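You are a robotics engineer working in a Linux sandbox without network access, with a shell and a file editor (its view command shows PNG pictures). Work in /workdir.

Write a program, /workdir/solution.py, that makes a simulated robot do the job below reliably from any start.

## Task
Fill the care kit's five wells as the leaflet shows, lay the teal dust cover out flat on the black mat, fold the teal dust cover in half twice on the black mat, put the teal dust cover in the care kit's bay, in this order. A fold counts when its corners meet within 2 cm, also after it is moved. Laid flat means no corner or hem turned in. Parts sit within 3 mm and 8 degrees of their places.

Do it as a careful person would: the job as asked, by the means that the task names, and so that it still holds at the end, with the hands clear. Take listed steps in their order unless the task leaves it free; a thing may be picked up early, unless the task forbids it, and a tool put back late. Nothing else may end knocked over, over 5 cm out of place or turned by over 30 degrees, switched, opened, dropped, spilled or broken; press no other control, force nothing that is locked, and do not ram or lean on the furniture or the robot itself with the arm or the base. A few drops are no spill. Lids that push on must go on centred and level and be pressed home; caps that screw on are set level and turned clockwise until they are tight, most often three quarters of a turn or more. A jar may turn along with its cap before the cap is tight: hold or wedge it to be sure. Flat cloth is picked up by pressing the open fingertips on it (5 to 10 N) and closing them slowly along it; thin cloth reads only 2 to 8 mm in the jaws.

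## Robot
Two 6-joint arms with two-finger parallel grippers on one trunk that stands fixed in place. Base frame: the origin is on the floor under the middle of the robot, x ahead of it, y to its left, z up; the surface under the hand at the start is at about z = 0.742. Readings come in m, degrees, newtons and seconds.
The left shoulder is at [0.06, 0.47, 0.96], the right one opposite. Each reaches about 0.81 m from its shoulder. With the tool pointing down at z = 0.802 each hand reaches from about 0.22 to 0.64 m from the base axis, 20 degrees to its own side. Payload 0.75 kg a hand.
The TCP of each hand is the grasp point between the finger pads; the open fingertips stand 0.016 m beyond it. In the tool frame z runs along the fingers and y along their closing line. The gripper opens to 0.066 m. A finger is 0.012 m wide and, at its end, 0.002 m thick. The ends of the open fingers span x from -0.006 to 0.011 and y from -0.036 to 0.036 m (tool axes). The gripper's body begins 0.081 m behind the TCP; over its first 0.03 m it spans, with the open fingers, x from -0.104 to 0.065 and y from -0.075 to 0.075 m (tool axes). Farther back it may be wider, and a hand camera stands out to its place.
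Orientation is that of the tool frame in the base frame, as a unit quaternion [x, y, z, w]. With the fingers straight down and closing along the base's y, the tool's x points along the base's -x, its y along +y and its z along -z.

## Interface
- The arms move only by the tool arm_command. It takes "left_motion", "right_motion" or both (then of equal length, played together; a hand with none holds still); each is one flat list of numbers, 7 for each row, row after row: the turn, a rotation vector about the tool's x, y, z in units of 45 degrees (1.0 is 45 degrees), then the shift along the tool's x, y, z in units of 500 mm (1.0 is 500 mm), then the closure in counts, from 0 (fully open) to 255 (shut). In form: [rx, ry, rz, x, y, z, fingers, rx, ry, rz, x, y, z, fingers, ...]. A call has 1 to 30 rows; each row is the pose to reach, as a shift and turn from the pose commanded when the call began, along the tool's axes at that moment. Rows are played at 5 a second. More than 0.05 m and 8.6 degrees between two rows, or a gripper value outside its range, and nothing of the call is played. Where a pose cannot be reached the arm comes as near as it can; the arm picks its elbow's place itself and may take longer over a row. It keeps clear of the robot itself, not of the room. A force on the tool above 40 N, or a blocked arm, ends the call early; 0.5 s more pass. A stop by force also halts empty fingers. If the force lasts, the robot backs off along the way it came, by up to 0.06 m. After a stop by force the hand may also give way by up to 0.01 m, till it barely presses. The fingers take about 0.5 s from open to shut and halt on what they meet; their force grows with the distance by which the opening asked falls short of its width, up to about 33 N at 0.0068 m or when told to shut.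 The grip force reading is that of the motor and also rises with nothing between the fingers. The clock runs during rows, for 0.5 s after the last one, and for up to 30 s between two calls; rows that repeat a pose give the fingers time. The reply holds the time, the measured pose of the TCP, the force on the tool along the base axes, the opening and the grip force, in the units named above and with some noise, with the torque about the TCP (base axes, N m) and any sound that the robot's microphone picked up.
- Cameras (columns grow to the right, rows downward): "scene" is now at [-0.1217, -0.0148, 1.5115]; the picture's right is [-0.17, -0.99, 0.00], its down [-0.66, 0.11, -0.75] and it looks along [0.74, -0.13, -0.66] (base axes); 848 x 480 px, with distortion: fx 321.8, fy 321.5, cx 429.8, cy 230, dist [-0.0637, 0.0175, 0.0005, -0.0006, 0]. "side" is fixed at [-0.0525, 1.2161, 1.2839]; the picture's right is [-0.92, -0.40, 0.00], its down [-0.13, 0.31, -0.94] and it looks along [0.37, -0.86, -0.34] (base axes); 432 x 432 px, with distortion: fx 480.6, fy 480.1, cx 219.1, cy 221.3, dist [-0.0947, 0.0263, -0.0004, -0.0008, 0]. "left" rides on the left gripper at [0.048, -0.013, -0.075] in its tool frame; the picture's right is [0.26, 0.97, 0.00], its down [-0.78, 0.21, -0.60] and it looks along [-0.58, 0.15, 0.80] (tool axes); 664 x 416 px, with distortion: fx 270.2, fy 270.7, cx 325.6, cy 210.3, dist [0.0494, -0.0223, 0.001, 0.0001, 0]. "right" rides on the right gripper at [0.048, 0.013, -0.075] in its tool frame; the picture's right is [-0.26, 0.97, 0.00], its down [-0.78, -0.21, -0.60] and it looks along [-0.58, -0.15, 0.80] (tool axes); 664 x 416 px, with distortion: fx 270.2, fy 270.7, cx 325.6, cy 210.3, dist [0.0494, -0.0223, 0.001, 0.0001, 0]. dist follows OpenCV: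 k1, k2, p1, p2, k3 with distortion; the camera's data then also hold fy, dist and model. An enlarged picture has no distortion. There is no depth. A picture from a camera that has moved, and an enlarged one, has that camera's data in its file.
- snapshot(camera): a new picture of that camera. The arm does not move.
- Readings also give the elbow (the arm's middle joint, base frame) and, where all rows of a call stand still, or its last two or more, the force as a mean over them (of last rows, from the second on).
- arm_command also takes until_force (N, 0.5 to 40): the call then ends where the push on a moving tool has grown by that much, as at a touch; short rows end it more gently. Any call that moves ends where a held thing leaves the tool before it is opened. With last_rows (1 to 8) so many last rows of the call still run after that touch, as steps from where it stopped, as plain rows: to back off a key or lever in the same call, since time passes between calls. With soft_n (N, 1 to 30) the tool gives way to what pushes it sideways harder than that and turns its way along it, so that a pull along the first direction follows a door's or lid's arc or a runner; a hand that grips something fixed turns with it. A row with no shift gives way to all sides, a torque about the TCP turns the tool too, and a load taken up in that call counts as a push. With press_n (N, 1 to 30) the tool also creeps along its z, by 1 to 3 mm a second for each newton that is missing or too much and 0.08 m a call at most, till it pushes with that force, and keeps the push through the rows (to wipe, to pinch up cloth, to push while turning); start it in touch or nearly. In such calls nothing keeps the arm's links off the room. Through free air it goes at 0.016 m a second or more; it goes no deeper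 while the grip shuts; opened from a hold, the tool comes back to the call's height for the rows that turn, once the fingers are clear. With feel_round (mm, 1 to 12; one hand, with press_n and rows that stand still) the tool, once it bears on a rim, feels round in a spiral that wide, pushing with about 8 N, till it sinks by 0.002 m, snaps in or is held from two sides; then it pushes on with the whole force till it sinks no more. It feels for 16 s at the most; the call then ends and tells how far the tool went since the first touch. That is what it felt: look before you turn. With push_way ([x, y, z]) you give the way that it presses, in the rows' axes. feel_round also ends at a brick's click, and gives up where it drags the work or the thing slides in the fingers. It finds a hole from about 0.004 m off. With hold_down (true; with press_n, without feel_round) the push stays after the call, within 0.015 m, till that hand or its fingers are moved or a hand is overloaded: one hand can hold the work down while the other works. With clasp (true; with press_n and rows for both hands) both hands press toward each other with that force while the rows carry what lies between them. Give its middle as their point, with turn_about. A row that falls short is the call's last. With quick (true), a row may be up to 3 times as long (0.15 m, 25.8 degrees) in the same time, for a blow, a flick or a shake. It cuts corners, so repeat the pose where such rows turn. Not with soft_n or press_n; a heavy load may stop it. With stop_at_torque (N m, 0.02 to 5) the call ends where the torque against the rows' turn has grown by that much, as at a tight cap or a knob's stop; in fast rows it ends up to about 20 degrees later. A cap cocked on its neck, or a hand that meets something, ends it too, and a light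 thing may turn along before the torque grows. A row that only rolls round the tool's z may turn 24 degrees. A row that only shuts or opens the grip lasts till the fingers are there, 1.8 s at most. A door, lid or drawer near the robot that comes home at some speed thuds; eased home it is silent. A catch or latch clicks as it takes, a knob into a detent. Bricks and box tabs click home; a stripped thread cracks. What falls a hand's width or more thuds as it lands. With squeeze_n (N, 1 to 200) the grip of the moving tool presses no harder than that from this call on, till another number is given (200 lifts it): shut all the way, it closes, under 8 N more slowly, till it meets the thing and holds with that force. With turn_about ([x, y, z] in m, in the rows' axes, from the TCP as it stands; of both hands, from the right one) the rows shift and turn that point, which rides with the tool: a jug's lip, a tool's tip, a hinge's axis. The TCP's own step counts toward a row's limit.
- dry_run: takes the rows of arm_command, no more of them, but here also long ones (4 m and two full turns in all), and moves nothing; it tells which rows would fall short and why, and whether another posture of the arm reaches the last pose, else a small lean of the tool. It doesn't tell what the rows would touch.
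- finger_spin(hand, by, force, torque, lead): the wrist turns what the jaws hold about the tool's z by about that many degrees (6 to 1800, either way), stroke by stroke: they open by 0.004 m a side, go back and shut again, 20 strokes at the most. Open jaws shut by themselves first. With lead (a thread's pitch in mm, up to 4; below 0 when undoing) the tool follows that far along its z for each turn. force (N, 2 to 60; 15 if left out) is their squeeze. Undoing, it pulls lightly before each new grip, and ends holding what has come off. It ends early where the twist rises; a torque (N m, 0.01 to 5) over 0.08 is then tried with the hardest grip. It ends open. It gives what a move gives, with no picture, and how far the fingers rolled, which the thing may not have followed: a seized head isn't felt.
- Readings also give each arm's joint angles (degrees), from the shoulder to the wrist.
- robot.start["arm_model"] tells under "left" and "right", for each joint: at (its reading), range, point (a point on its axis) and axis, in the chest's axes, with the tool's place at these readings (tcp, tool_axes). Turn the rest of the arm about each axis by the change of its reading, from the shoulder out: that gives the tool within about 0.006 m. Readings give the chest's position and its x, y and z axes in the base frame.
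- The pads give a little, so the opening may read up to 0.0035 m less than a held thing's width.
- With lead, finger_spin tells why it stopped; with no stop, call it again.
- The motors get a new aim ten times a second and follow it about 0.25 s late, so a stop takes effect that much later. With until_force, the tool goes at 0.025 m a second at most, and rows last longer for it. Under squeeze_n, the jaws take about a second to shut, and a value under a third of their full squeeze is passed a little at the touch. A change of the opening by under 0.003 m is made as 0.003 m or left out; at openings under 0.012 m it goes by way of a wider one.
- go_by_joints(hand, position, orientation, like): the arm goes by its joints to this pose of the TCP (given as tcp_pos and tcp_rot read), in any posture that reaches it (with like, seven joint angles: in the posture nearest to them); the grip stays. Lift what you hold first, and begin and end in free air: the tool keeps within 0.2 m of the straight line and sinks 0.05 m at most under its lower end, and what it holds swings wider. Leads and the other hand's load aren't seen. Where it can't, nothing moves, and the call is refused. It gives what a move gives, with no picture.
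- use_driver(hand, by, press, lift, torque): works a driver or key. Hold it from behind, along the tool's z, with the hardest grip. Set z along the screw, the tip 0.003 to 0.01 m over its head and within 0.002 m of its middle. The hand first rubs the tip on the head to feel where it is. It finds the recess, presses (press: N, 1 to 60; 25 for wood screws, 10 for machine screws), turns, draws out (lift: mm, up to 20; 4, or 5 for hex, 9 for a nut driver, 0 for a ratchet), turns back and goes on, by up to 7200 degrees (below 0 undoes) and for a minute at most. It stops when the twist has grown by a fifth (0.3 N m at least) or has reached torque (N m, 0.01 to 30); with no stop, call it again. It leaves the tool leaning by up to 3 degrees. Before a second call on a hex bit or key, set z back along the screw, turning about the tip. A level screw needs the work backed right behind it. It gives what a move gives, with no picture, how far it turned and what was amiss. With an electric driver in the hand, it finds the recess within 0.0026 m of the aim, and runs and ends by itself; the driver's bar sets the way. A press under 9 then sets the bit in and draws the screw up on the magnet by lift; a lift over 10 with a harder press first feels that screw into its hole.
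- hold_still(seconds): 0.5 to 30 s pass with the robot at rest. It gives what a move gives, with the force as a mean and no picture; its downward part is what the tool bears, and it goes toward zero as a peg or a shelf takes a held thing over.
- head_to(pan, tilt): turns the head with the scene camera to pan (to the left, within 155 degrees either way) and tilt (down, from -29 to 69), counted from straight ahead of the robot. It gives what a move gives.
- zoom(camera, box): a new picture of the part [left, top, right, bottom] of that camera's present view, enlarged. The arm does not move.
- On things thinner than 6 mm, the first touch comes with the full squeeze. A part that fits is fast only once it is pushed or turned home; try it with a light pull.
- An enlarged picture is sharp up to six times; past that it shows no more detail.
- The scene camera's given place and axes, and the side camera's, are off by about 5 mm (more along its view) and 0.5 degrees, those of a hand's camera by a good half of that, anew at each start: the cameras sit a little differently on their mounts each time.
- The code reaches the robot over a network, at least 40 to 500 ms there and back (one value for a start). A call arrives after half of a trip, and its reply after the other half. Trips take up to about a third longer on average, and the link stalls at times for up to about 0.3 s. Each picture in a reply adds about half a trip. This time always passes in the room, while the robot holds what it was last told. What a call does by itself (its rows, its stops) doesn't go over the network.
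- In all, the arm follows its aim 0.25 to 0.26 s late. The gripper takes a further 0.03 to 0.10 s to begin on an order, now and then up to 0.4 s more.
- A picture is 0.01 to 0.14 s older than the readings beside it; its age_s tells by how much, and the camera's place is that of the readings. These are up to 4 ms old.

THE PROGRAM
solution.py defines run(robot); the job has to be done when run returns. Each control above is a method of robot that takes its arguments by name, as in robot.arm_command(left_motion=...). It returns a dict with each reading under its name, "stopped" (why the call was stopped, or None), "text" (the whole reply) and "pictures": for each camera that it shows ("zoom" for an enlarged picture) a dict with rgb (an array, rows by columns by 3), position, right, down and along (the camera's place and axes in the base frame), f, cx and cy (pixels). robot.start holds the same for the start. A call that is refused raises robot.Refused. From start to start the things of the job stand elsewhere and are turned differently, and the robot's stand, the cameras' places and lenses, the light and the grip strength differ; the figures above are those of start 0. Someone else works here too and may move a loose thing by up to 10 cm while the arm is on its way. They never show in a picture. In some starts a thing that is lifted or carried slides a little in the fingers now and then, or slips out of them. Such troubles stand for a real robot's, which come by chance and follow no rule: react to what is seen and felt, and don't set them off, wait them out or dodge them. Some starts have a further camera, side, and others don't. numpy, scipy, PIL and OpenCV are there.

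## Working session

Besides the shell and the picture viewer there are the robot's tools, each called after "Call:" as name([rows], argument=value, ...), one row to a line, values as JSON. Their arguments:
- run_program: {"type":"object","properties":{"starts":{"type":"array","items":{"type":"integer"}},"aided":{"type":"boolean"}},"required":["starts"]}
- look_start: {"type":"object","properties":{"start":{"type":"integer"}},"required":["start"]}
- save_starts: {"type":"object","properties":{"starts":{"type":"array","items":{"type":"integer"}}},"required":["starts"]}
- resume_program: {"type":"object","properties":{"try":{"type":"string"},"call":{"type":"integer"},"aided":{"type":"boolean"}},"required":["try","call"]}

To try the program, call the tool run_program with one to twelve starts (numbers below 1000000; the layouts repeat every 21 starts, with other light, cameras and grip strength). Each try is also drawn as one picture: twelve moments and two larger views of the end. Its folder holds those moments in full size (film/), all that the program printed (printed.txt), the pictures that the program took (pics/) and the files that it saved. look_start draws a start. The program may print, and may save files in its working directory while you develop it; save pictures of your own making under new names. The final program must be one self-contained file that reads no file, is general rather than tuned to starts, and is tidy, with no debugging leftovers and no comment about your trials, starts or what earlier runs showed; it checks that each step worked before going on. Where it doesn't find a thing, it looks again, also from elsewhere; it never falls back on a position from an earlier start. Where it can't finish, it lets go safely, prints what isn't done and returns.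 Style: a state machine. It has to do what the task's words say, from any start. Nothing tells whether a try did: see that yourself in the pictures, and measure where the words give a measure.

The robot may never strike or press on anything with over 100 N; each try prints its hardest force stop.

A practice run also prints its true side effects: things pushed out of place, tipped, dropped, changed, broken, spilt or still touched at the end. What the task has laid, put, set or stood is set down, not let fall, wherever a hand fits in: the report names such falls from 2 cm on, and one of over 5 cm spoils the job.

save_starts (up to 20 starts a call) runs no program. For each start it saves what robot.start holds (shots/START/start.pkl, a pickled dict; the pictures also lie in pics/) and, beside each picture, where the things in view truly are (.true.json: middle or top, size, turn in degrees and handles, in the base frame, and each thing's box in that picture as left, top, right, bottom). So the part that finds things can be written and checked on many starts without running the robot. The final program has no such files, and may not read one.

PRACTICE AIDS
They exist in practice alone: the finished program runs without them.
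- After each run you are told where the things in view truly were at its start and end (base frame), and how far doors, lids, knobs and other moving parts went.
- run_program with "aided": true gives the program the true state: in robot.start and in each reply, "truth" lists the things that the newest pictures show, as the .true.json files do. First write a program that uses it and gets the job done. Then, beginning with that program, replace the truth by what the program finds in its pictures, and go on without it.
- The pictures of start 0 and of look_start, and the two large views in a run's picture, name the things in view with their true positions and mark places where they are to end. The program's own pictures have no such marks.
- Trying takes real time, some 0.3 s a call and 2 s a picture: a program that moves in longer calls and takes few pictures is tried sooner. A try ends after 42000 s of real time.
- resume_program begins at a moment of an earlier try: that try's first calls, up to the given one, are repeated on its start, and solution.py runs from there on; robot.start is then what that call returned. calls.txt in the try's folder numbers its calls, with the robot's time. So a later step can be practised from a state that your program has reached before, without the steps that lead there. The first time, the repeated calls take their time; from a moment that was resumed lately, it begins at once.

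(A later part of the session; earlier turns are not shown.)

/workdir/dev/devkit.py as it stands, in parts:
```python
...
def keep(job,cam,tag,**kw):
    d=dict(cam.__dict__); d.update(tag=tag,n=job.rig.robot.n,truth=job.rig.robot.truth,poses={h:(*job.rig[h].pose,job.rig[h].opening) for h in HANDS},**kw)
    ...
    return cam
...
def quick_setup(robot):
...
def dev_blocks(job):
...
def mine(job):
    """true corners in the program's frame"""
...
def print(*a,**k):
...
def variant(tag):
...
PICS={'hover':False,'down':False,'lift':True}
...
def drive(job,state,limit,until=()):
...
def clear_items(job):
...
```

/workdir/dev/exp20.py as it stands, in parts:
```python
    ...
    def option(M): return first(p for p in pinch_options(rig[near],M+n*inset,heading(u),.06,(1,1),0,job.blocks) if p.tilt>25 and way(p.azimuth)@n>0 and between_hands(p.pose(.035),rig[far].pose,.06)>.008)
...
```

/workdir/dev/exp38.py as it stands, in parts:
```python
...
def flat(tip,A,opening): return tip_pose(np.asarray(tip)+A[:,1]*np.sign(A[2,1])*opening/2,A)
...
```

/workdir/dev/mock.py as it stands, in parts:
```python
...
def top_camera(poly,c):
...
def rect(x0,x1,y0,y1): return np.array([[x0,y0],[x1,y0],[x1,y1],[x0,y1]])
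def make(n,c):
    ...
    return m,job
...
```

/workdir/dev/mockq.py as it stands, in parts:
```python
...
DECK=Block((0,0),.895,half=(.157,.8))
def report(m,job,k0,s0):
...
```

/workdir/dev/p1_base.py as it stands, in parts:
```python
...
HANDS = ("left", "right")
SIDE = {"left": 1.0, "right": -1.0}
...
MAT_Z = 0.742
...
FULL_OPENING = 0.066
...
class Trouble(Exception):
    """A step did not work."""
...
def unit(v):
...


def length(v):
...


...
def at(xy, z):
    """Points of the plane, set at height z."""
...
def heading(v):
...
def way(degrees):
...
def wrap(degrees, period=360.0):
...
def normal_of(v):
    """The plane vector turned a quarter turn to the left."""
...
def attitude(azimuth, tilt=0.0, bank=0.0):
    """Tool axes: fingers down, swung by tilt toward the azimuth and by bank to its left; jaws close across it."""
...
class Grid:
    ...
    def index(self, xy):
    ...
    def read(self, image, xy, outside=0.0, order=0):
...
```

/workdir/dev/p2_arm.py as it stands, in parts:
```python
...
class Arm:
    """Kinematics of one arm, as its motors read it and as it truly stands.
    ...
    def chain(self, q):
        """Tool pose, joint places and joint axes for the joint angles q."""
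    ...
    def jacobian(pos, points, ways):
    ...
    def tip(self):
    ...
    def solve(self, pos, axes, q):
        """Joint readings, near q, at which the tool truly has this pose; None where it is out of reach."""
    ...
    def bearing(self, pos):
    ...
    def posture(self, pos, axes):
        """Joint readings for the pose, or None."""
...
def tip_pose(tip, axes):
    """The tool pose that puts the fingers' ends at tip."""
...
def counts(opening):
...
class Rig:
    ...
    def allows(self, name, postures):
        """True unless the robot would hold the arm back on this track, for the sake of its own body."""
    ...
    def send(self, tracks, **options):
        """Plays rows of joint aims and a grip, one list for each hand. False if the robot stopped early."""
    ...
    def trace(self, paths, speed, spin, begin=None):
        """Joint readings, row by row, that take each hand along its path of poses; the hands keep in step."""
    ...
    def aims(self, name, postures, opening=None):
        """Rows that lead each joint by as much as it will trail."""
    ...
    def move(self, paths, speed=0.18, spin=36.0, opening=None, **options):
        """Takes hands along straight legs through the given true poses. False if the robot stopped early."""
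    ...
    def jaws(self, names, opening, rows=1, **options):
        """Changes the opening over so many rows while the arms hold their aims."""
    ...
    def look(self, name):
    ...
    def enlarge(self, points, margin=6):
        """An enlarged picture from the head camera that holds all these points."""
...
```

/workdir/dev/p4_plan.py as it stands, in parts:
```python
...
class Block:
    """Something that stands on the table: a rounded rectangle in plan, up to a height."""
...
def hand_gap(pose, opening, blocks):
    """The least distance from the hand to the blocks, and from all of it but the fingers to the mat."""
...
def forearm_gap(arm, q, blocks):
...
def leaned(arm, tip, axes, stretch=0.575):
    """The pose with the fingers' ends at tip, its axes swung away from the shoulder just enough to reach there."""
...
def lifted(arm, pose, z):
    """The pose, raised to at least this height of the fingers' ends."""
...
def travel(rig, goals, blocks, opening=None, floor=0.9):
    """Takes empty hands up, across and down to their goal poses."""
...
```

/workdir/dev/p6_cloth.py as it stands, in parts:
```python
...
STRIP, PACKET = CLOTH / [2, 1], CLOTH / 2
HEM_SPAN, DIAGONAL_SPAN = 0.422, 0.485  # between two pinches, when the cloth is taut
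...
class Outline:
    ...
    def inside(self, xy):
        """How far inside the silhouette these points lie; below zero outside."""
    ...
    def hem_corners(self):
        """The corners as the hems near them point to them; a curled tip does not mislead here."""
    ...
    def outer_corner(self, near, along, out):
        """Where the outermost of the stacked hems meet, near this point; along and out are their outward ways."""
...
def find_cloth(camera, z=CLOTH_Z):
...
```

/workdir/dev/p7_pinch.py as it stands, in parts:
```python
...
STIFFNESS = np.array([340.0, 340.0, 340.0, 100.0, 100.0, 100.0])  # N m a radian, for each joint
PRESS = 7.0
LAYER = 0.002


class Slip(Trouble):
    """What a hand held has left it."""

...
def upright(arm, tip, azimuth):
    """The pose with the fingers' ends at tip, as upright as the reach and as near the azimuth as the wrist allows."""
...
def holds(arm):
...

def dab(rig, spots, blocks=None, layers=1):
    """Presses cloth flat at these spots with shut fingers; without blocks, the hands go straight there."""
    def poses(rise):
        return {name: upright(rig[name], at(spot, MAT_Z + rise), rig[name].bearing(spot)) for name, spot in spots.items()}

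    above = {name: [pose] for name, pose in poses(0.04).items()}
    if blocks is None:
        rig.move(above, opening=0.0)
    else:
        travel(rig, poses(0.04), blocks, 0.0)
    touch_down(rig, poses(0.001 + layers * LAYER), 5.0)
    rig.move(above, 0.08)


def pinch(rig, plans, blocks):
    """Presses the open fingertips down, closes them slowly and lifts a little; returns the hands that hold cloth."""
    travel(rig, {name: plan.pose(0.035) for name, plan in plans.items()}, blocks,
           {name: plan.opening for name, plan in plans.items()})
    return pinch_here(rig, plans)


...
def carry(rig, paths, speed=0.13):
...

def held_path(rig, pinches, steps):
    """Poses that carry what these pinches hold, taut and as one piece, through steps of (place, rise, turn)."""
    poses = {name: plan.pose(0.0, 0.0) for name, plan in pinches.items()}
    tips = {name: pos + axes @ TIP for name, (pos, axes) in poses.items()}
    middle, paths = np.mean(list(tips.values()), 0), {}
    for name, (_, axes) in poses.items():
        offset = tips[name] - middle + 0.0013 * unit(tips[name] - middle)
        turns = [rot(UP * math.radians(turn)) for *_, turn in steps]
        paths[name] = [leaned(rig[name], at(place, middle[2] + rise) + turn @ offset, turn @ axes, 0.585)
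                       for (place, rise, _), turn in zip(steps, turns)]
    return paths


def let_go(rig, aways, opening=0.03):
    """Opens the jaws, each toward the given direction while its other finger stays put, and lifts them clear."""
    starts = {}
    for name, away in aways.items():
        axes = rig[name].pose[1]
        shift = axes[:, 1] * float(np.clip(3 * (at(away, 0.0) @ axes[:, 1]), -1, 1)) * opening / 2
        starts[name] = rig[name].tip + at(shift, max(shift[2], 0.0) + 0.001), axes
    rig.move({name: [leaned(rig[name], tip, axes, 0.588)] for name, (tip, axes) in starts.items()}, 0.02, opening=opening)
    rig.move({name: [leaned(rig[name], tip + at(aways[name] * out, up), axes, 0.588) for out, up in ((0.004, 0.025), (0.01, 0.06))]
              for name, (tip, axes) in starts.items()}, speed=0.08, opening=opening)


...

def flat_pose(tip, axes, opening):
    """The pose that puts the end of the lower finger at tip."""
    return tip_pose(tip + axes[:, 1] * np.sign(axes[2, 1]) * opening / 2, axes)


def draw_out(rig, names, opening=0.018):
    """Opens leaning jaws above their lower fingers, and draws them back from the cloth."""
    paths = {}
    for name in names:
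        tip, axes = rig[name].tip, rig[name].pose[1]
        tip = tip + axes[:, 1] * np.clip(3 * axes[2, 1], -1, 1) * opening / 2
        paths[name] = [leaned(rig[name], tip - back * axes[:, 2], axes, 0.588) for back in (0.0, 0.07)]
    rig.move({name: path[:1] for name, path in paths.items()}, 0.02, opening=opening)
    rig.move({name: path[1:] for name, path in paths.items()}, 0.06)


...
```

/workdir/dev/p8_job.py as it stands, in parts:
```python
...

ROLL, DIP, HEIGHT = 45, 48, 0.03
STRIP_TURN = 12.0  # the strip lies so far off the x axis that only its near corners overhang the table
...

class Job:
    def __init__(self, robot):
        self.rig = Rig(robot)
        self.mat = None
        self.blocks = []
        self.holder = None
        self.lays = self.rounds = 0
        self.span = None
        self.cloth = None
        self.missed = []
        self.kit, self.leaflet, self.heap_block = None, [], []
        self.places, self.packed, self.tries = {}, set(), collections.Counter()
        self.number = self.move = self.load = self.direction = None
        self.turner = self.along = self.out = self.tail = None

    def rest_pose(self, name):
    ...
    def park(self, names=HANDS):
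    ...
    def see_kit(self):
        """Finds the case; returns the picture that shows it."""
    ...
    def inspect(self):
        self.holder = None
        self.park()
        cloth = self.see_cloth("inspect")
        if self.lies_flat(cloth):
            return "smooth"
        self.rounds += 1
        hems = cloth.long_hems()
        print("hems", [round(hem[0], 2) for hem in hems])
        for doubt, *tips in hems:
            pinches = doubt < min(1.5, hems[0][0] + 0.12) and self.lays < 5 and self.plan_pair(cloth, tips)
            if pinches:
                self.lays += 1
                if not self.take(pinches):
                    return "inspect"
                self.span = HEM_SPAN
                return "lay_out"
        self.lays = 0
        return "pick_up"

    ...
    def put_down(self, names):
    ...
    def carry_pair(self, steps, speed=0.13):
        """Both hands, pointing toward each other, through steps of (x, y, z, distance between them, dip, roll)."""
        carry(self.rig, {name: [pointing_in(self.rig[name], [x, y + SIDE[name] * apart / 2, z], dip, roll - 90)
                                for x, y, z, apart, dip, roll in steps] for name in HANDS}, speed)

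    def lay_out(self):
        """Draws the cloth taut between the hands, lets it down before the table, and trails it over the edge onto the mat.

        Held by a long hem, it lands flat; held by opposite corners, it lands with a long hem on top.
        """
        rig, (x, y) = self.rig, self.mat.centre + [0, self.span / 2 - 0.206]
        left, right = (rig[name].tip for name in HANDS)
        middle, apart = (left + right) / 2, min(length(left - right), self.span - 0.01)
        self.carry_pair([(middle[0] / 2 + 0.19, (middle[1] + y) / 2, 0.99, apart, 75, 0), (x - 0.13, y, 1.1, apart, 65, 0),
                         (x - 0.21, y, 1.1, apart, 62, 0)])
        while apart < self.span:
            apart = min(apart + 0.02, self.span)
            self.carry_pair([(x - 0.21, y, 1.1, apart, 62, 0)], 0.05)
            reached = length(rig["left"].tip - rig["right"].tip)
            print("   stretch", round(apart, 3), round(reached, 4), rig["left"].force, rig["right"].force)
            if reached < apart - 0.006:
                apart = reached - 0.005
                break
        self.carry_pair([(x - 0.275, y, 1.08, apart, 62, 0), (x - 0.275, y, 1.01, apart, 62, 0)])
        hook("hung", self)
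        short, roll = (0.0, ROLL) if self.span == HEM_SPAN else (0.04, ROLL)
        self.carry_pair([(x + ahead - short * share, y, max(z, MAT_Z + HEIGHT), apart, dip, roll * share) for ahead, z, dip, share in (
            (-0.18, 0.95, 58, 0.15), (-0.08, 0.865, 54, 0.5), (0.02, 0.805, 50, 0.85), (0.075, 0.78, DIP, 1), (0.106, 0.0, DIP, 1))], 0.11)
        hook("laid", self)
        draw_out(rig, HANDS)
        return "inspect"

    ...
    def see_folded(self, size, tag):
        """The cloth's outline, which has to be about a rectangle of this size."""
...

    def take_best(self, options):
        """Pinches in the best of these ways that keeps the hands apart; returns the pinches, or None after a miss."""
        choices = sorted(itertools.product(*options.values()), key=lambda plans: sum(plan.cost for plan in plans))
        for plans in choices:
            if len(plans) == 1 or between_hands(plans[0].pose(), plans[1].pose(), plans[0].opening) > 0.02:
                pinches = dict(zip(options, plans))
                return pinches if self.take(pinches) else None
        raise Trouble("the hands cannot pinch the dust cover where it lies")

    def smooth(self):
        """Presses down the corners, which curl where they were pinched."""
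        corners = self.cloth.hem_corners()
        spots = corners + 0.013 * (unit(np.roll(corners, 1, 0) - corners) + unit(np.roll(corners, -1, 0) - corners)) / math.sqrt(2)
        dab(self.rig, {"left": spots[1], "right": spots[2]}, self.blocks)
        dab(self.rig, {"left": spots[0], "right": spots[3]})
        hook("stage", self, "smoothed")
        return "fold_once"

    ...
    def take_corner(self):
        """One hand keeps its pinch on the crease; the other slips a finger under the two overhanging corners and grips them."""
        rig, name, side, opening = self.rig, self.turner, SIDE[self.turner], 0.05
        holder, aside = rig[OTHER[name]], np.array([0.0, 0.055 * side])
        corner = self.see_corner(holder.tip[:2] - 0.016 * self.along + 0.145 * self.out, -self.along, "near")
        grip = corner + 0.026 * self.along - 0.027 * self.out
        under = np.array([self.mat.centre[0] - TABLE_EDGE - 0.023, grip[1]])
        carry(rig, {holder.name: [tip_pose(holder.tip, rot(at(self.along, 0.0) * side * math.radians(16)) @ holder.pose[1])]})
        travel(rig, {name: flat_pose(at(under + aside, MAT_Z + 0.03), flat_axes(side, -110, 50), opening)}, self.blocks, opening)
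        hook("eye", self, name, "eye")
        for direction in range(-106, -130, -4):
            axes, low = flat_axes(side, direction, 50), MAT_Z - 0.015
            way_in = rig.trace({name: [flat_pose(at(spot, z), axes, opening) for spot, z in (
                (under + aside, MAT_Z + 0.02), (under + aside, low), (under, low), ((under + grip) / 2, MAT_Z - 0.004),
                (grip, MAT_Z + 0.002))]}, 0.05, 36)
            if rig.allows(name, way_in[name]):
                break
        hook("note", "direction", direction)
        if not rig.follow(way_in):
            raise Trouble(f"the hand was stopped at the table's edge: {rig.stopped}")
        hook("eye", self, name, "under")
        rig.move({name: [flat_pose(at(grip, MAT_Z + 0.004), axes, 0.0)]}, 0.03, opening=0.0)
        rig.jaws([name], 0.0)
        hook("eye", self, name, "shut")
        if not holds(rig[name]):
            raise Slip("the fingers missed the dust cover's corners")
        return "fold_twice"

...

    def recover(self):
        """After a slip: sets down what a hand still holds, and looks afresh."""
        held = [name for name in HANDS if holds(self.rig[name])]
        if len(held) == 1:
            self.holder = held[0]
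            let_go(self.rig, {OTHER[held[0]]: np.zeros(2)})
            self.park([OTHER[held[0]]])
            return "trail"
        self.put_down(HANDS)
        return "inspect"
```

```bash
cd /workdir/dev; python3 - <<'E'
s=open('p7_pinch.py').read()
a=s.index("def dab("); b=s.index("def pinch(rig, plans, blocks)"); s=s[:a]+s[b:]
a=s.index("def held_path("); b=s.index("def let_go("); s=s[:a]+s[b:]
a=s.index("def flat_pose("); b=s.index("def draw_out("); s=s[:a]+s[b:]
open('p7_pinch.py','w').write(s)
open('p7_stroke.py','w').write('''

class Stroke:
    """One finger pins the layers down, by bite inside a corner, while the other sweeps along the way out to its tip."""

    def __init__(self, arm, corner, out, bite, layers, steepest, still, tilt):
        self.arm, self.corner, self.out, self.bite = arm, corner, out, bite
        self.steepest, self.still, self.tilt = math.radians(steepest), still, tilt
        self.pin, self.pile = corner - bite * out, min(LAYER * layers, 0.007)
        self.azimuth, self.widest = heading(out) + 90 * still, min(bite + 0.011, 0.062)

    def pose(self, opening, sweeping=0.0, rise=0.0):
        """The pose at this opening, with the sweeping finger so high above the mat, or as near to that as it comes."""
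        bank = float(np.clip(math.atan2(self.pile - sweeping, max(opening, 0.004)), -self.steepest, self.steepest))
        height = self.pile - opening * math.sin(bank) / 2 + 0.002 * abs(math.sin(bank))
        height += 0.005 * abs(math.sin(math.radians(self.tilt))) + rise
        return tip_pose(at(self.pin + self.out * opening * math.cos(bank) / 2, MAT_Z + height),
                        attitude(self.azimuth, self.tilt, self.still * math.degrees(bank)))

    def carried(self, spot, height, turn):
        """The pose with the shut fingers at this spot, turned by so much and as upright as the reach allows."""
        return leaned(self.arm, at(spot, MAT_Z + height), attitude(self.azimuth + turn), 0.58)


def plan_stroke(rig, name, corner, out, bite, layers, blocks, steepest=12, onward=None):
    """The best stroke for this hand at the corner; onward gives the poses that it must then be able to go through."""
    arm, options = rig[name], []
    for still, tilt in itertools.product((1, -1), range(-40, 41, 5)):
        stroke = Stroke(arm, corner, out, bite, layers, steepest, still, tilt)
        poses = [stroke.pose(opening) for opening in (stroke.widest, 0.015, 0.0)]
        swing, stretch = wrap(stroke.azimuth - arm.bearing(corner)), max(arm.stretch(*pose) for pose in poses)
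        if abs(swing) < 165 and stretch < 0.588:
            options.append(((tilt / 25) ** 2 + (swing / 80) ** 2 + 80 * max(stretch - 0.57, 0), stroke, poses))
    for _, stroke, poses in sorted(options, key=lambda option: option[0]):
        postures = [arm.posture(*pose) for pose in poses]
        if all(q is not None and abs(q[5]) < 2.88 and q[4] > 0.3 and forearm_gap(arm, q, blocks) > 0.01
               and hand_gap(pose, opening, blocks) > 0.005 and hand_gap(pose, opening, [DECK]) > 0.02
               for q, pose, opening in zip(postures, poses, (stroke.widest, 0.015, 0.0))):
            try:
                if onward is not None:
                    rig.trace({name: onward(stroke)}, 0.2, 60, {name: postures[-1]})
                return stroke
            except Trouble:
                continue
    raise Trouble(f"the {name} hand cannot work at the corner at {np.round(corner, 3)}")


def play_strokes(rig, strokes, keys):
    """Takes the hands through keys of (rows to get there, share of the widest opening, the sweeping finger's
    height over the pinning one or None for on the mat, height of both, force)."""
    tracks, shares = {}, []
    for name, stroke in strokes.items():
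        arm, postures = rig[name], [rig[name].q]
        marks = np.array([(share, 0.0 if over is None else stroke.pile + over, *rest) for _, share, over, *rest in keys])
        steps = np.vstack([np.linspace(a, b, key[0] + 1)[1:] for a, b, key in zip(marks, marks[1:], keys[1:])])
        for share, sweeping, rise, _ in steps:
            q = arm.solve(*stroke.pose(share * stroke.widest, sweeping, rise), postures[-1])
            postures.append(postures[-1] if q is None else q)
        tracks[name], shares = rig.aims(name, postures), steps[:, 0]
        for row, q, (share, _, _, force) in zip(tracks[name], postures[1:], steps):
            pos, _, points, ways = arm.chain(q)
            row[:6] -= force * Arm.jacobian(pos, points, ways)[2] / STIFFNESS
            row[6] = counts(share * stroke.widest)
    done = 0
    while done < len(shares) and not rig.send({name: track[done:] for name, track in tracks.items()}):
        reached = np.mean([rig[name].opening / stroke.widest for name, stroke in strokes.items()])
        done = max(done + 3, int(np.argmin(abs(shares - reached))))


def scoop_here(rig, strokes):
    """From just above, presses the open fingertips down and closes them slowly, so that they gather up the corner."""
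    play_strokes(rig, strokes, [(0, 1, None, 0.03, 0), (5, 1, None, 0, 0), (1, 1, None, 0, PRESS)])
    hook("stroke", rig, strokes, "down")
    play_strokes(rig, strokes, [(0, 1, None, 0, PRESS), (14, 0, None, 0, 0.7 * PRESS)])
    rig.jaws(strokes, 0.0)
    hook("stroke", rig, strokes, "shut")
    for _ in range(3):
        if rig.move({name: [stroke.pose(0.0, stroke.pile, 0.025)] for name, stroke in strokes.items()}, 0.05):
            break
    hook("stroke", rig, strokes, "lifted")


def scoop(rig, strokes, blocks):
    travel(rig, {name: stroke.pose(stroke.widest, 0.0, 0.03) for name, stroke in strokes.items()}, blocks,
           {name: stroke.widest for name, stroke in strokes.items()})
    scoop_here(rig, strokes)


def iron(rig, strokes, blocks):
    """Pins the cloth with shut fingers and opens them, so that one strokes the corner out flat."""
    travel(rig, {name: stroke.pose(0.0, stroke.pile, 0.04) for name, stroke in strokes.items()}, blocks, 0.0, 0.8)
    play_strokes(rig, strokes, [(0, 0, 0, 0.04, 0), (5, 0, 0, 0, 0), (1, 0, 0, 0, PRESS)])
    play_strokes(rig, strokes, [(0, 0, 0, 0, PRESS), (3, 0.3, 0.003, 0, PRESS), (7, 1, 0.003, 0, PRESS)])
    rig.move({name: [stroke.pose(stroke.widest, stroke.pile, 0.045)] for name, stroke in strokes.items()}, 0.08)
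    hook("stroke", rig, strokes, "ironed")


def mirrored(direction, crease):
    return 2 * (direction @ crease) * crease - direction


def flip_path(stroke, goal, crease, height):
    """Poses that turn a scooped corner over a crease of this direction and set its tip on the goal."""
    out = mirrored(stroke.out, crease)
    end, turn = goal - stroke.bite * out, wrap(heading(-out) - heading(stroke.out))
    return [stroke.carried(stroke.pin + share * (end - stroke.pin), 2 * stroke.pile + 0.003 + rise * height,
                           turn * min(1.0, 1.15 * share)) for share, rise in ARC]
''')
s=open('p7_pinch.py').read()
s=s.replace("LAYER = 0.002\n","LAYER = 0.002\nDECK = Block((0.0, 0.0), 0.895, half=(0.157, 0.8))  # the robot's own\n# Turning cloth over: share of the way, and of the greatest height.\nARC = ((0.06, 0.38), (0.2, 0.8), (0.5, 1.0), (0.72, 0.8), (0.87, 0.42), (0.955, 0.16), (1.0, 0.0))\n")
open('p7_pinch.py','w').write(s)

s=open('p8_job.py').read()
a=s.index("ROLL, DIP, HEIGHT"); b=s.index("\n\nclass Job")
s=s[:a]+'''SKEW = 35.0
# Trailing the packet into the bay: place from the bay's middle, height, and share of the quarter turn.
TRAIL = ((-0.125, 0.135, 0.11, 0.2), (-0.085, 0.045, 0.125, 0.45), (-0.02, -0.02, 0.12, 0.75), (0.04, -0.05, 0.085, 0.95),
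         (0.075, -0.06, 0.04, 1.0), (0.087, -0.062, 0.014, 1.0))
'''+s[b:]
a=s.index("        short, roll = (0.0, ROLL)"); b=s.index('        hook("laid", self)')
s=s[:a]+'''        short = 0.0 if self.span == HEM_SPAN else 0.04
        self.carry_pair([(x + ahead - short * share, y, z, apart, dip) for ahead, z, dip, share in (
            (-0.18, 0.95, 60, 0.15), (-0.08, 0.865, 60, 0.4), (0.02, 0.8, 60, 0.7), (0.075, 0.77, 58, 0.9),
            (0.103, 0.757, 58, 1), (0.112, 0.752, 58, 1))], 0.11)
'''+s[b:]
s=s.replace("distance between them, dip, roll)","distance between them, dip)").replace("dip, roll - 90)\n                                for x, y, z, apart, dip, roll in steps]","dip, -90)\n                                for x, y, z, apart, dip in steps]")
s=s.replace("apart, 75, 0)","apart, 75)").replace("apart, 65, 0)","apart, 65)").replace("apart, 62, 0)","apart, 62)")
s=s.replace('            return "smooth"','            return "fold_once"')
s=s.replace("        self.turner = self.along = self.out = self.tail = None\n","        self.ahead = self.corners = None\n")
a=s.index("    def take_best("); b=s.index("    def recover(self)")
s=s[:a]+'''    def outward(self, name):
        """The ways out of the near corner on this side: toward the robot, and sideways."""
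        return -self.ahead, SIDE[name] * normal_of(self.ahead)

    def see_near_hem(self, names):
        """The cloth's outline round its near corners on these sides."""
        view = [self.corners[name] + [x, y] for name in names for x in (-0.05, 0.09) for y in (-0.09, 0.09)]
        camera = self.rig.enlarge(at(view, MAT_Z))
        cloth = find_cloth(camera, MAT_Z + 0.002)
        hook("picture", self, camera, "hem")
        if cloth is None:
            raise Trouble("the dust cover is not in sight")
        return cloth

    def see_corners(self, names):
        """Looks again where the near corners lie."""
        cloth = self.see_near_hem(names)
        for name in names:
            seen = cloth.outer_corner(self.corners[name], *self.outward(name))
            hook("corner", self, name, seen)
            if length(seen - self.corners[name]) < 0.03:
                self.corners[name] = seen

    def left_behind(self, name):
        """True if a layer still lies at the corner on this side, which a hand has lifted."""
        front, side = self.outward(name)
        back, inward = np.meshgrid(np.arange(0, 0.024, 0.002), np.arange(0, 0.03, 0.002))
        spots = self.corners[name] - np.outer(back, front) - np.outer(inward, side)
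        share = (self.see_near_hem([name]).inside(spots) > 0).mean()
        hook("note", "left behind", share)
        return share > 0.08

    def gather(self, stroke, side):
        """Scoops up all the layers of the near corner on this side."""
        rig, name = self.rig, stroke.arm.name
        scoop(rig, {name: stroke}, self.blocks)
        for _ in range(4):
            if holds(stroke.arm):
                carry(rig, {name: [stroke.carried(stroke.pin - 0.012 * stroke.out, 0.06, 0)]}, 0.08)
                if not self.left_behind(side):
                    return
            rig.move({name: [stroke.pose(0.0, stroke.pile, 0.02), stroke.pose(0.0, stroke.pile, 0.0)]}, 0.06)
            play_strokes(rig, {name: stroke}, [(0, 0, 0, 0, 3), (6, 1, 0.004, 0, 4), (2, 1, None, 0, PRESS)])
            scoop_again(rig, {name: stroke})
        raise Trouble("the fingers do not get hold of all the layers")

    def turn_over(self, strokes, sides, crease, height, insets):
        """Carries scooped corners over onto the near corners on these sides, lets go, and strokes them flat."""
        rig = self.rig

        def paths():
            return {name: flip_path(stroke, self.corners[sides[name]] + insets[name], crease, height) for name, stroke in strokes.items()}

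        carry(rig, {name: path[:4] for name, path in paths().items()}, 0.09)
        self.see_corners(list(sides.values()))
        carry(rig, {name: path[4:] for name, path in paths().items()}, 0.07)
        hook("landed", self, sides, "landed")
        outs = {name: mirrored(stroke.out, crease) for name, stroke in strokes.items()}
        let_go(rig, outs, 0.036)
        hook("landed", self, sides, "open")
        iron(rig, {name: plan_stroke(rig, name, self.corners[sides[name]] + insets[name], outs[name], 0.052,
                                     2 * stroke.pile / LAYER, self.blocks) for name, stroke in strokes.items()}, self.blocks)
        hook("landed", self, sides, "ironed")

    def fold_once(self):
        """Both hands scoop up the far corners and turn them over onto the near ones."""
        rig, corners, tips = self.rig, self.cloth.hem_corners(), self.cloth.corners()
        self.ahead = unit(corners[1] + corners[2] - corners[0] - corners[3])
        self.corners, crease, strokes, insets = {"left": tips[0], "right": tips[3]}, normal_of(self.ahead), {}, {}
        hook("flat", self, corners, tips)
        for name, corner in zip(HANDS, corners[1:3]):
            insets[name] = -SIDE[name] * crease * 0.009 * (1 - SKEW / 35)
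            strokes[name] = plan_stroke(rig, name, corner + insets[name], way(heading(self.ahead) + SIDE[name] * SKEW), 0.033, 1, self.blocks,
                                        onward=lambda stroke: flip_path(stroke, self.corners[name], crease, 0.1))
        scoop(rig, strokes, self.blocks)
        if not all(holds(rig[name]) for name in HANDS):
            self.put_down(HANDS)
            return "inspect"
        self.turn_over(strokes, dict(zip(HANDS, HANDS)), crease, 0.1, insets)
        return "fold_twice"

    def fold_twice(self):
        """One hand scoops up the strip's two left corners and turns them over onto the right ones."""
        self.see_folded(STRIP, "strip")
        self.see_corners(HANDS)
        name = "left" if self.mat.centre[1] > 0 else "right"
        crease = -normal_of(unit(self.corners["left"] - self.corners["right"]))
        stroke = plan_stroke(self.rig, name, self.corners["left"], unit(sum(self.outward("left"))), 0.035, 2, self.blocks,
                             onward=lambda stroke: flip_path(stroke, self.corners["right"], crease, 0.13))
        self.gather(stroke, "left")
        self.turn_over({name: stroke}, {name: "right"}, crease, 0.13, {name: np.zeros(2)})
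        return "stow"

    def trail_path(self, stroke):
        return [stroke.carried(self.kit.bay + [x, y], height, 90 * share) for x, y, height, share in TRAIL]

    def stow(self):
        """The right hand scoops up all four corners and trails the packet by them over the case's rim into the bay."""
        self.see_folded(PACKET, "packet")
        self.see_kit()
        self.see_corners(["right"])
        out = unit(sum(self.outward("right")))
        stroke = plan_stroke(self.rig, "right", self.corners["right"], out, 0.04, 4, self.blocks, STEEP, self.trail_path)
        self.gather(stroke, "right")
        carry(self.rig, {"right": self.trail_path(stroke)}, 0.09)
        hook("laid_in", self)
        let_go(self.rig, {"right": normal_of(out)}, 0.03)
        self.park()
        hook("bay", self)
        return None

'''+s[b:]
s=s.replace("SKEW = 35.0\n","SKEW, STEEP = 35.0, 24\n")
open('p8_job.py','w').write(s)
s=open('p7_stroke.py').read()
s=s.replace('''def scoop_here(rig, strokes):
    """From just above, presses the open fingertips down and closes them slowly, so that they gather up the corner."""
    play_strokes(rig, strokes, [(0, 1, None, 0.03, 0), (5, 1, None, 0, 0), (1, 1, None, 0, PRESS)])
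''','''def scoop_again(rig, strokes):
    """Closes the pressing fingertips slowly, so that they gather up the corner, and lifts it a little."""
''').replace("    scoop_here(rig, strokes)\n","    play_strokes(rig, strokes, [(0, 1, None, 0.03, 0), (5, 1, None, 0, 0), (1, 1, None, 0, PRESS)])\n    scoop_again(rig, strokes)\n")
open('p7_stroke.py','w').write(s)
E
cat > exp45.py <<'E'
_hook=hook
def near_truth(job,p,d,r=70):
    C=mine(job); R=np.c_[(C[:,:2]-p)@np.array([d,normal_of(d)]).T,C[:,2]-MAT_Z]*1e3
    return {i:v.round().astype(int).tolist() for i,v in enumerate(R) if length(v)<r}
def outside_view(job,name,side,tag):
    out=unit(sum(job.outward(side))); arm=job.rig[name]
    try:
        travel(job.rig,{name:upright(arm,at(job.corners[side]+.02*out,MAT_Z+.085),heading(-out))},job.blocks,FULL_OPENING,.83)
        keep(job,job.rig.look(name),tag,corner=job.corners[side],side=side,ahead=job.ahead,mat=(job.mat.centre,job.mat.turn))
    except Trouble as e: print('view',e)
def hook(kind,*a):
    if kind=='stroke':
        rig,S,tag=a
        if tag=='lifted': keep(JOB,rig.look(next(iter(S))),tag)
        for n,s in S.items():
            if tag=='down': print('  STROKE',n,'az %.0f tilt %d'%(s.azimuth,s.tilt),'corners',near_truth(JOB,s.corner,s.out))
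            if tag=='shut': print('    shut tip',((rig[n].tip-at(s.pin,MAT_Z))*1e3).round(1),'F',rig[n].force)
            if tag=='lifted': print('    lifted',n,'w %.1f z %.0f'%(rig[n].opening*1e3,(rig[n].tip[2]-MAT_Z)*1e3),near_truth(JOB,rig[n].tip[:2],s.out))
    elif kind=='picture': job,cam,tag=a; keep(job,cam,tag,corners=dict(job.corners),ahead=job.ahead,mat=(job.mat.centre,job.mat.turn))
    elif kind=='flat': job,c,t=a; print('  FLAT',[(near_truth(job,p,np.array([1.,0])),((q-p)*1e3).round().tolist()) for p,q in zip(c,t)])
    elif kind=='corner': job,n,seen=a; print('  corner',n,'moved',((seen-job.corners[n])*1e3).round(),near_truth(job,seen,np.array([1.,0]),50))
    elif kind=='landed':
        job,sides,tag=a
        if tag=='landed': job.rig.look('scene')
        else: job.see_near_hem(list(sides.values()))
        for n,side in sides.items(): print('    %s %s tip'%(tag,side),((job.rig[n].tip-at(job.corners[side],MAT_Z))*1e3).round(),near_truth(job,job.corners[side],np.array([1.,0])))
        if tag=='ironed':
            for n,side in sides.items(): outside_view(job,n,side,'eye'+side[0])
    elif kind=='laid_in': job=a[0]; keep(job,job.rig.look('right'),'laid'); print('    laid',near_truth(job,job.rig['right'].tip[:2],way(-45),400))
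    else: _hook(kind,*a)
def run(robot):
    global JOB,SKEW
    spy,job,rig=quick_setup(robot); JOB=job; PICS.clear()
    SKEW=(35.,0.)[variant('r93')%2]; print('VARIANT',SKEW)
    job.blocks=dev_blocks(job); clear_items(job)
    if drive(job,'inspect',330,('fold_once',))=='fold_once': drive(job,'fold_once',520,('recover',))
E
cat > mock45.py <<'E'
from mock import *
G=off.__dict__
import builtins
from mockq import report
G['print']=lambda *a,**k:None
Job.see_corners=lambda *a:None; Job.left_behind=lambda *a:False; Job.see_kit=lambda *a:None; Job.see_folded=lambda s,*a:s.park()
for skew in (35.,0.):
  G['SKEW']=skew
  for c in eval(sys.argv[1]):
    m,job=make(0,c); builtins.print('=====',c,skew,flush=True); job.cloth=find_cloth(top_camera(rect(.315,.62,c-.22,c+.22),c))
    for s in ('fold_once','fold_twice','stow'):
        k0=len(m.trace)
        try: getattr(job,s)()
        except Exception: traceback.print_exc(limit=-3); job.park()
        report(m,job,k0,s)
E
cat off.py | head; python3 -u mock45.py "(.12,.07,-.08,-.18)" 2>&1 | cut -c1-200
```

```text
# offline helpers: loads the program's parts and logged pictures
import glob,sys,pickle
for fn in sorted(glob.glob('/workdir/dev/p[0-8]*.py')): exec(compile(open(fn).read(),fn,'exec'))
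np.set_printoptions(precision=4,suppress=True,linewidth=200)
from view import load,sheet
def cam_of(e):
    c=Camera.__new__(Camera); c.__dict__.update({k:v for k,v in e.items() if k in('rgb','pos','axes','focal','centre','lens','size','mount','q','opening')}); return c
def tr(e,n='cover'):
    for t in e['truth'] or []:
        if n in t['name']: return t
===== 0.12 35.0
Traceback (most recent call last):
  File "/workdir/dev/mock45.py", line 13, in <module>
    try: getattr(job,s)()
         ~~~~~~~~~~~~~~^^
  File "/workdir/dev/p8_job.py", line 599, in fold_once
    strokes[name] = plan_stroke(rig, name, corner + insets[name], way(heading(self.ahead) + SIDE[name] * SKEW), 0.033, 1, self.blocks,
                    ~~~~~~~~~~~^^^^^^^^^^^^^^^^^^^^^^^^^^^^^^^^^^^^^^^^^^^^^^^^^^^^^^^^^^^^^^^^^^^^^^^^^^^^^^^^^^^^^^^^^^^^^^^^^^^^^^^
  File "/workdir/dev/p7_stroke.py", line 45, in plan_stroke
    raise Trouble(f"the {name} hand cannot work at the corner at {np.round(corner, 3)}")
off.Trouble: the right hand cannot work at the corner at [ 0.621 -0.103]
   fold_once t4 gap 327 betw 100 deck 0.199 left left dq4 0.00 q5 1.56 q6 0.00 q4 0.00 lean 0 right dq4 0.00 q5 1.56 q6 0.00 q4 0.00 lean 0
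   fold_twice t37 gap 38 betw 100 deck 0.044 left left dq4 0.19 q5 0.32 q6 1.29 q4 0.54 lean 21 right dq4 0.00 q5 1.56 q6 0.00 q4 0.00 lean 0
   stow t72 gap 13 betw 100 deck 0.026 right left dq4 0.01 q5 0.97 q6 0.44 q4 0.15 lean 20 right dq4 0.22 q5 0.53 q6 2.66 q4 0.83 lean 28
===== 0.07 35.0
   fold_once t36 gap 0 betw 100 deck 0.040 right left dq4 0.10 q5 0.57 q6 1.61 q4 0.46 lean 23 right dq4 0.09 q5 0.77 q6 1.35 q4 0.48 lean 27
   fold_twice t75 gap 32 betw 100 deck 0.030 left left dq4 0.14 q5 0.33 q6 1.56 q4 0.43 lean 30 right dq4 0.00 q5 0.99 q6 1.29 q4 0.00 lean 0
   stow t111 gap 13 betw 100 deck 0.026 right left dq4 0.02 q5 0.86 q6 0.57 q4 0.28 lean 30 right dq4 0.29 q5 0.43 q6 2.79 q4 1.00 lean 28
===== -0.08 35.0
   fold_once t40 gap 0 betw 100 deck 0.040 right left dq4 0.12 q5 0.65 q6 1.34 q4 0.58 lean 31 right dq4 0.10 q5 0.56 q6 1.71 q4 0.46 lean 23
Traceback (most recent call last):
  File "/workdir/dev/mock45.py", line 13, in <module>
    try: getattr(job,s)()
         ~~~~~~~~~~~~~~^^
  File "/workdir/dev/p8_job.py", line 614, in fold_twice
    stroke = plan_stroke(self.rig, name, self.corners["left"], unit(sum(self.outward("left"))), 0.035, 2, self.blocks,
  File "/workdir/dev/p7_stroke.py", line 45, in plan_stroke
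    raise Trouble(f"the {name} hand cannot work at the corner at {np.round(corner, 3)}")
off.Trouble: the right hand cannot work at the corner at [0.315 0.139]
   fold_twice t46 gap 71 betw 100 deck 0.060 left left dq4 0.00 q5 1.01 q6 1.28 q4 0.00 lean 0 right dq4 0.01 q5 0.83 q6 1.68 q4 0.12 lean 5
Traceback (most recent call last):
  File "/workdir/dev/mock45.py", line 13, in <module>
    try: getattr(job,s)()
         ~~~~~~~~~~~~~~^^
  File "/workdir/dev/p8_job.py", line 629, in stow
    stroke = plan_stroke(self.rig, "right", self.corners["right"], out, 0.04, 4, self.blocks, STEEP, self.trail_path)
  File "/workdir/dev/p7_stroke.py", line 45, in plan_stroke
    raise Trouble(f"the {name} hand cannot work at the corner at {np.round(corner, 3)}")
off.Trouble: the right hand cannot work at the corner at [ 0.314 -0.301]
   stow t46 gap 211 betw 100 deck 0.199 left left dq4 0.00 q5 1.55 q6 0.00 q4 0.00 lean 0 right dq4 0.00 q5 1.55 q6 0.00 q4 0.00 lean 0
===== -0.18 35.0
Traceback (most recent call last):
  File "/workdir/dev/mock45.py", line 13, in <module>
    try: getattr(job,s)()
         ~~~~~~~~~~~~~~^^
  File "/workdir/dev/p8_job.py", line 599, in fold_once
    strokes[name] = plan_stroke(rig, name, corner + insets[name], way(heading(self.ahead) + SIDE[name] * SKEW), 0.033, 1, self.blocks,
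                    ~~~~~~~~~~~^^^^^^^^^^^^^^^^^^^^^^^^^^^^^^^^^^^^^^^^^^^^^^^^^^^^^^^^^^^^^^^^^^^^^^^^^^^^^^^^^^^^^^^^^^^^^^^^^^^^^^^
  File "/workdir/dev/p7_stroke.py", line 45, in plan_stroke
    raise Trouble(f"the {name} hand cannot work at the corner at {np.round(corner, 3)}")
off.Trouble: the left hand cannot work at the corner at [0.62 0.04]
   fold_once t4 gap 201 betw 100 deck 0.199 left left dq4 0.00 q5 1.56 q6 0.00 q4 0.00 lean 0 right dq4 0.00 q5 1.56 q6 0.00 q4 0.00 lean 0
   fold_twice t38 gap 16 betw 100 deck 0.050 right left dq4 0.00 q5 1.56 q6 0.00 q4 0.00 lean 0 right dq4 0.06 q5 0.50 q6 1.24 q4 0.24 lean 13
Traceback (most recent call last):
  File "/workdir/dev/mock45.py", line 13, in <module>
    try: getattr(job,s)()
         ~~~~~~~~~~~~~~^^
  File "/workdir/dev/p8_job.py", line 629, in stow
    stroke = plan_stroke(self.rig, "right", self.corners["right"], out, 0.04, 4, self.blocks, STEEP, self.trail_path)
  File "/workdir/dev/p7_stroke.py", line 45, in plan_stroke
    raise Trouble(f"the {name} hand cannot work at the corner at {np.round(corner, 3)}")
off.Trouble: the right hand cannot work at the corner at [ 0.314 -0.401]
   stow t42 gap 74 betw 100 deck 0.089 right left dq4 0.00 q5 1.56 q6 0.00 q4 0.00 lean 0 right dq4 0.01 q5 0.84 q6 0.98 q4 0.10 lean 5
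===== 0.12 0.0
Traceback (most recent call last):
  File "/workdir/dev/mock45.py", line 13, in <module>
    try: getattr(job,s)()
         ~~~~~~~~~~~~~~^^
  File "/workdir/dev/p8_job.py", line 599, in fold_once
    strokes[name] = plan_stroke(rig, name, corner + insets[name], way(heading(self.ahead) + SIDE[name] * SKEW), 0.033, 1, self.blocks,
                    ~~~~~~~~~~~^^^^^^^^^^^^^^^^^^^^^^^^^^^^^^^^^^^^^^^^^^^^^^^^^^^^^^^^^^^^^^^^^^^^^^^^^^^^^^^^^^^^^^^^^^^^^^^^^^^^^^^
  File "/workdir/dev/p7_stroke.py", line 45, in plan_stroke
    raise Trouble(f"the {name} hand cannot work at the corner at {np.round(corner, 3)}")
off.Trouble: the right hand cannot work at the corner at [ 0.621 -0.094]
   fold_once t4 gap 327 betw 100 deck 0.199 left left dq4 0.00 q5 1.56 q6 0.00 q4 0.00 lean 0 right dq4 0.00 q5 1.56 q6 0.00 q4 0.00 lean 0
   fold_twice t37 gap 38 betw 100 deck 0.044 left left dq4 0.19 q5 0.32 q6 1.29 q4 0.54 lean 21 right dq4 0.00 q5 1.56 q6 0.00 q4 0.00 lean 0
   stow t72 gap 13 betw 100 deck 0.026 right left dq4 0.01 q5 0.97 q6 0.44 q4 0.15 lean 20 right dq4 0.22 q5 0.53 q6 2.66 q4 0.83 lean 28
===== 0.07 0.0
Traceback (most recent call last):
  File "/workdir/dev/mock45.py", line 13, in <module>
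    try: getattr(job,s)()
         ~~~~~~~~~~~~~~^^
  File "/workdir/dev/p8_job.py", line 599, in fold_once
    strokes[name] = plan_stroke(rig, name, corner + insets[name], way(heading(self.ahead) + SIDE[name] * SKEW), 0.033, 1, self.blocks,
                    ~~~~~~~~~~~^^^^^^^^^^^^^^^^^^^^^^^^^^^^^^^^^^^^^^^^^^^^^^^^^^^^^^^^^^^^^^^^^^^^^^^^^^^^^^^^^^^^^^^^^^^^^^^^^^^^^^^
  File "/workdir/dev/p7_stroke.py", line 45, in plan_stroke
    raise Trouble(f"the {name} hand cannot work at the corner at {np.round(corner, 3)}")
off.Trouble: the right hand cannot work at the corner at [ 0.621 -0.144]
   fold_once t4 gap 290 betw 100 deck 0.199 left left dq4 0.00 q5 1.56 q6 0.00 q4 0.00 lean 0 right dq4 0.00 q5 1.56 q6 0.00 q4 0.00 lean 0
   fold_twice t37 gap 32 betw 100 deck 0.030 left left dq4 0.14 q5 0.33 q6 1.41 q4 0.43 lean 30 right dq4 0.00 q5 1.56 q6 0.00 q4 0.00 lean 0
   stow t74 gap 13 betw 100 deck 0.026 right left dq4 0.02 q5 0.86 q6 0.57 q4 0.28 lean 30 right dq4 0.29 q5 0.43 q6 2.79 q4 1.00 lean 28
===== -0.08 0.0
Traceback (most recent call last):
  File "/workdir/dev/mock45.py", line 13, in <module>
    try: getattr(job,s)()
         ~~~~~~~~~~~~~~^^
  File "/workdir/dev/p8_job.py", line 599, in fold_once
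    strokes[name] = plan_stroke(rig, name, corner + insets[name], way(heading(self.ahead) + SIDE[name] * SKEW), 0.033, 1, self.blocks,
                    ~~~~~~~~~~~^^^^^^^^^^^^^^^^^^^^^^^^^^^^^^^^^^^^^^^^^^^^^^^^^^^^^^^^^^^^^^^^^^^^^^^^^^^^^^^^^^^^^^^^^^^^^^^^^^^^^^^
  File "/workdir/dev/p7_stroke.py", line 45, in plan_stroke
    raise Trouble(f"the {name} hand cannot work at the corner at {np.round(corner, 3)}")
off.Trouble: the left hand cannot work at the corner at [0.62  0.131]
   fold_once t4 gap 210 betw 100 deck 0.199 left left dq4 0.00 q5 1.56 q6 0.00 q4 0.00 lean 0 right dq4 0.00 q5 1.56 q6 0.00 q4 0.00 lean 0
Traceback (most recent call last):
  File "/workdir/dev/mock45.py", line 13, in <module>
    try: getattr(job,s)()
         ~~~~~~~~~~~~~~^^
  File "/workdir/dev/p8_job.py", line 614, in fold_twice
    stroke = plan_stroke(self.rig, name, self.corners["left"], unit(sum(self.outward("left"))), 0.035, 2, self.blocks,
  File "/workdir/dev/p7_stroke.py", line 45, in plan_stroke
    raise Trouble(f"the {name} hand cannot work at the corner at {np.round(corner, 3)}")
off.Trouble: the right hand cannot work at the corner at [0.315 0.139]
   fold_twice t4 gap 210 betw 100 deck 0.199 left left dq4 0.00 q5 1.56 q6 0.00 q4 0.00 lean 0 right dq4 0.00 q5 1.56 q6 0.00 q4 0.00 lean 0
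Traceback (most recent call last):
  File "/workdir/dev/mock45.py", line 13, in <module>
    try: getattr(job,s)()
         ~~~~~~~~~~~~~~^^
  File "/workdir/dev/p8_job.py", line 629, in stow
    stroke = plan_stroke(self.rig, "right", self.corners["right"], out, 0.04, 4, self.blocks, STEEP, self.trail_path)
  File "/workdir/dev/p7_stroke.py", line 45, in plan_stroke
    raise Trouble(f"the {name} hand cannot work at the corner at {np.round(corner, 3)}")
off.Trouble: the right hand cannot work at the corner at [ 0.314 -0.301]
   stow t4 gap 210 betw 100 deck 0.199 left left dq4 0.00 q5 1.56 q6 0.00 q4 0.00 lean 0 right dq4 0.00 q5 1.56 q6 0.00 q4 0.00 lean 0
===== -0.18 0.0
Traceback (most recent call last):
  File "/workdir/dev/mock45.py", line 13, in <module>
    try: getattr(job,s)()
         ~~~~~~~~~~~~~~^^
  File "/workdir/dev/p8_job.py", line 599, in fold_once
    strokes[name] = plan_stroke(rig, name, corner + insets[name], way(heading(self.ahead) + SIDE[name] * SKEW), 0.033, 1, self.blocks,
                    ~~~~~~~~~~~^^^^^^^^^^^^^^^^^^^^^^^^^^^^^^^^^^^^^^^^^^^^^^^^^^^^^^^^^^^^^^^^^^^^^^^^^^^^^^^^^^^^^^^^^^^^^^^^^^^^^^^
  File "/workdir/dev/p7_stroke.py", line 45, in plan_stroke
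    raise Trouble(f"the {name} hand cannot work at the corner at {np.round(corner, 3)}")
off.Trouble: the left hand cannot work at the corner at [0.62  0.031]
   fold_once t4 gap 201 betw 100 deck 0.199 left left dq4 0.00 q5 1.56 q6 0.00 q4 0.00 lean 0 right dq4 0.00 q5 1.56 q6 0.00 q4 0.00 lean 0
   fold_twice t38 gap 16 betw 100 deck 0.050 right left dq4 0.00 q5 1.56 q6 0.00 q4 0.00 lean 0 right dq4 0.06 q5 0.50 q6 1.24 q4 0.24 lean 13
Traceback (most recent call last):
  File "/workdir/dev/mock45.py", line 13, in <module>
    try: getattr(job,s)()
         ~~~~~~~~~~~~~~^^
  File "/workdir/dev/p8_job.py", line 629, in stow
    stroke = plan_stroke(self.rig, "right", self.corners["right"], out, 0.04, 4, self.blocks, STEEP, self.trail_path)
  File "/workdir/dev/p7_stroke.py", line 45, in plan_stroke
    raise Trouble(f"the {name} hand cannot work at the corner at {np.round(corner, 3)}")
off.Trouble: the right hand cannot work at the corner at [ 0.314 -0.401]
   stow t42 gap 74 betw 100 deck 0.089 right left dq4 0.00 q5 1.56 q6 0.00 q4 0.00 lean 0 right dq4 0.01 q5 0.84 q6 0.98 q4 0.10 lean 5
```

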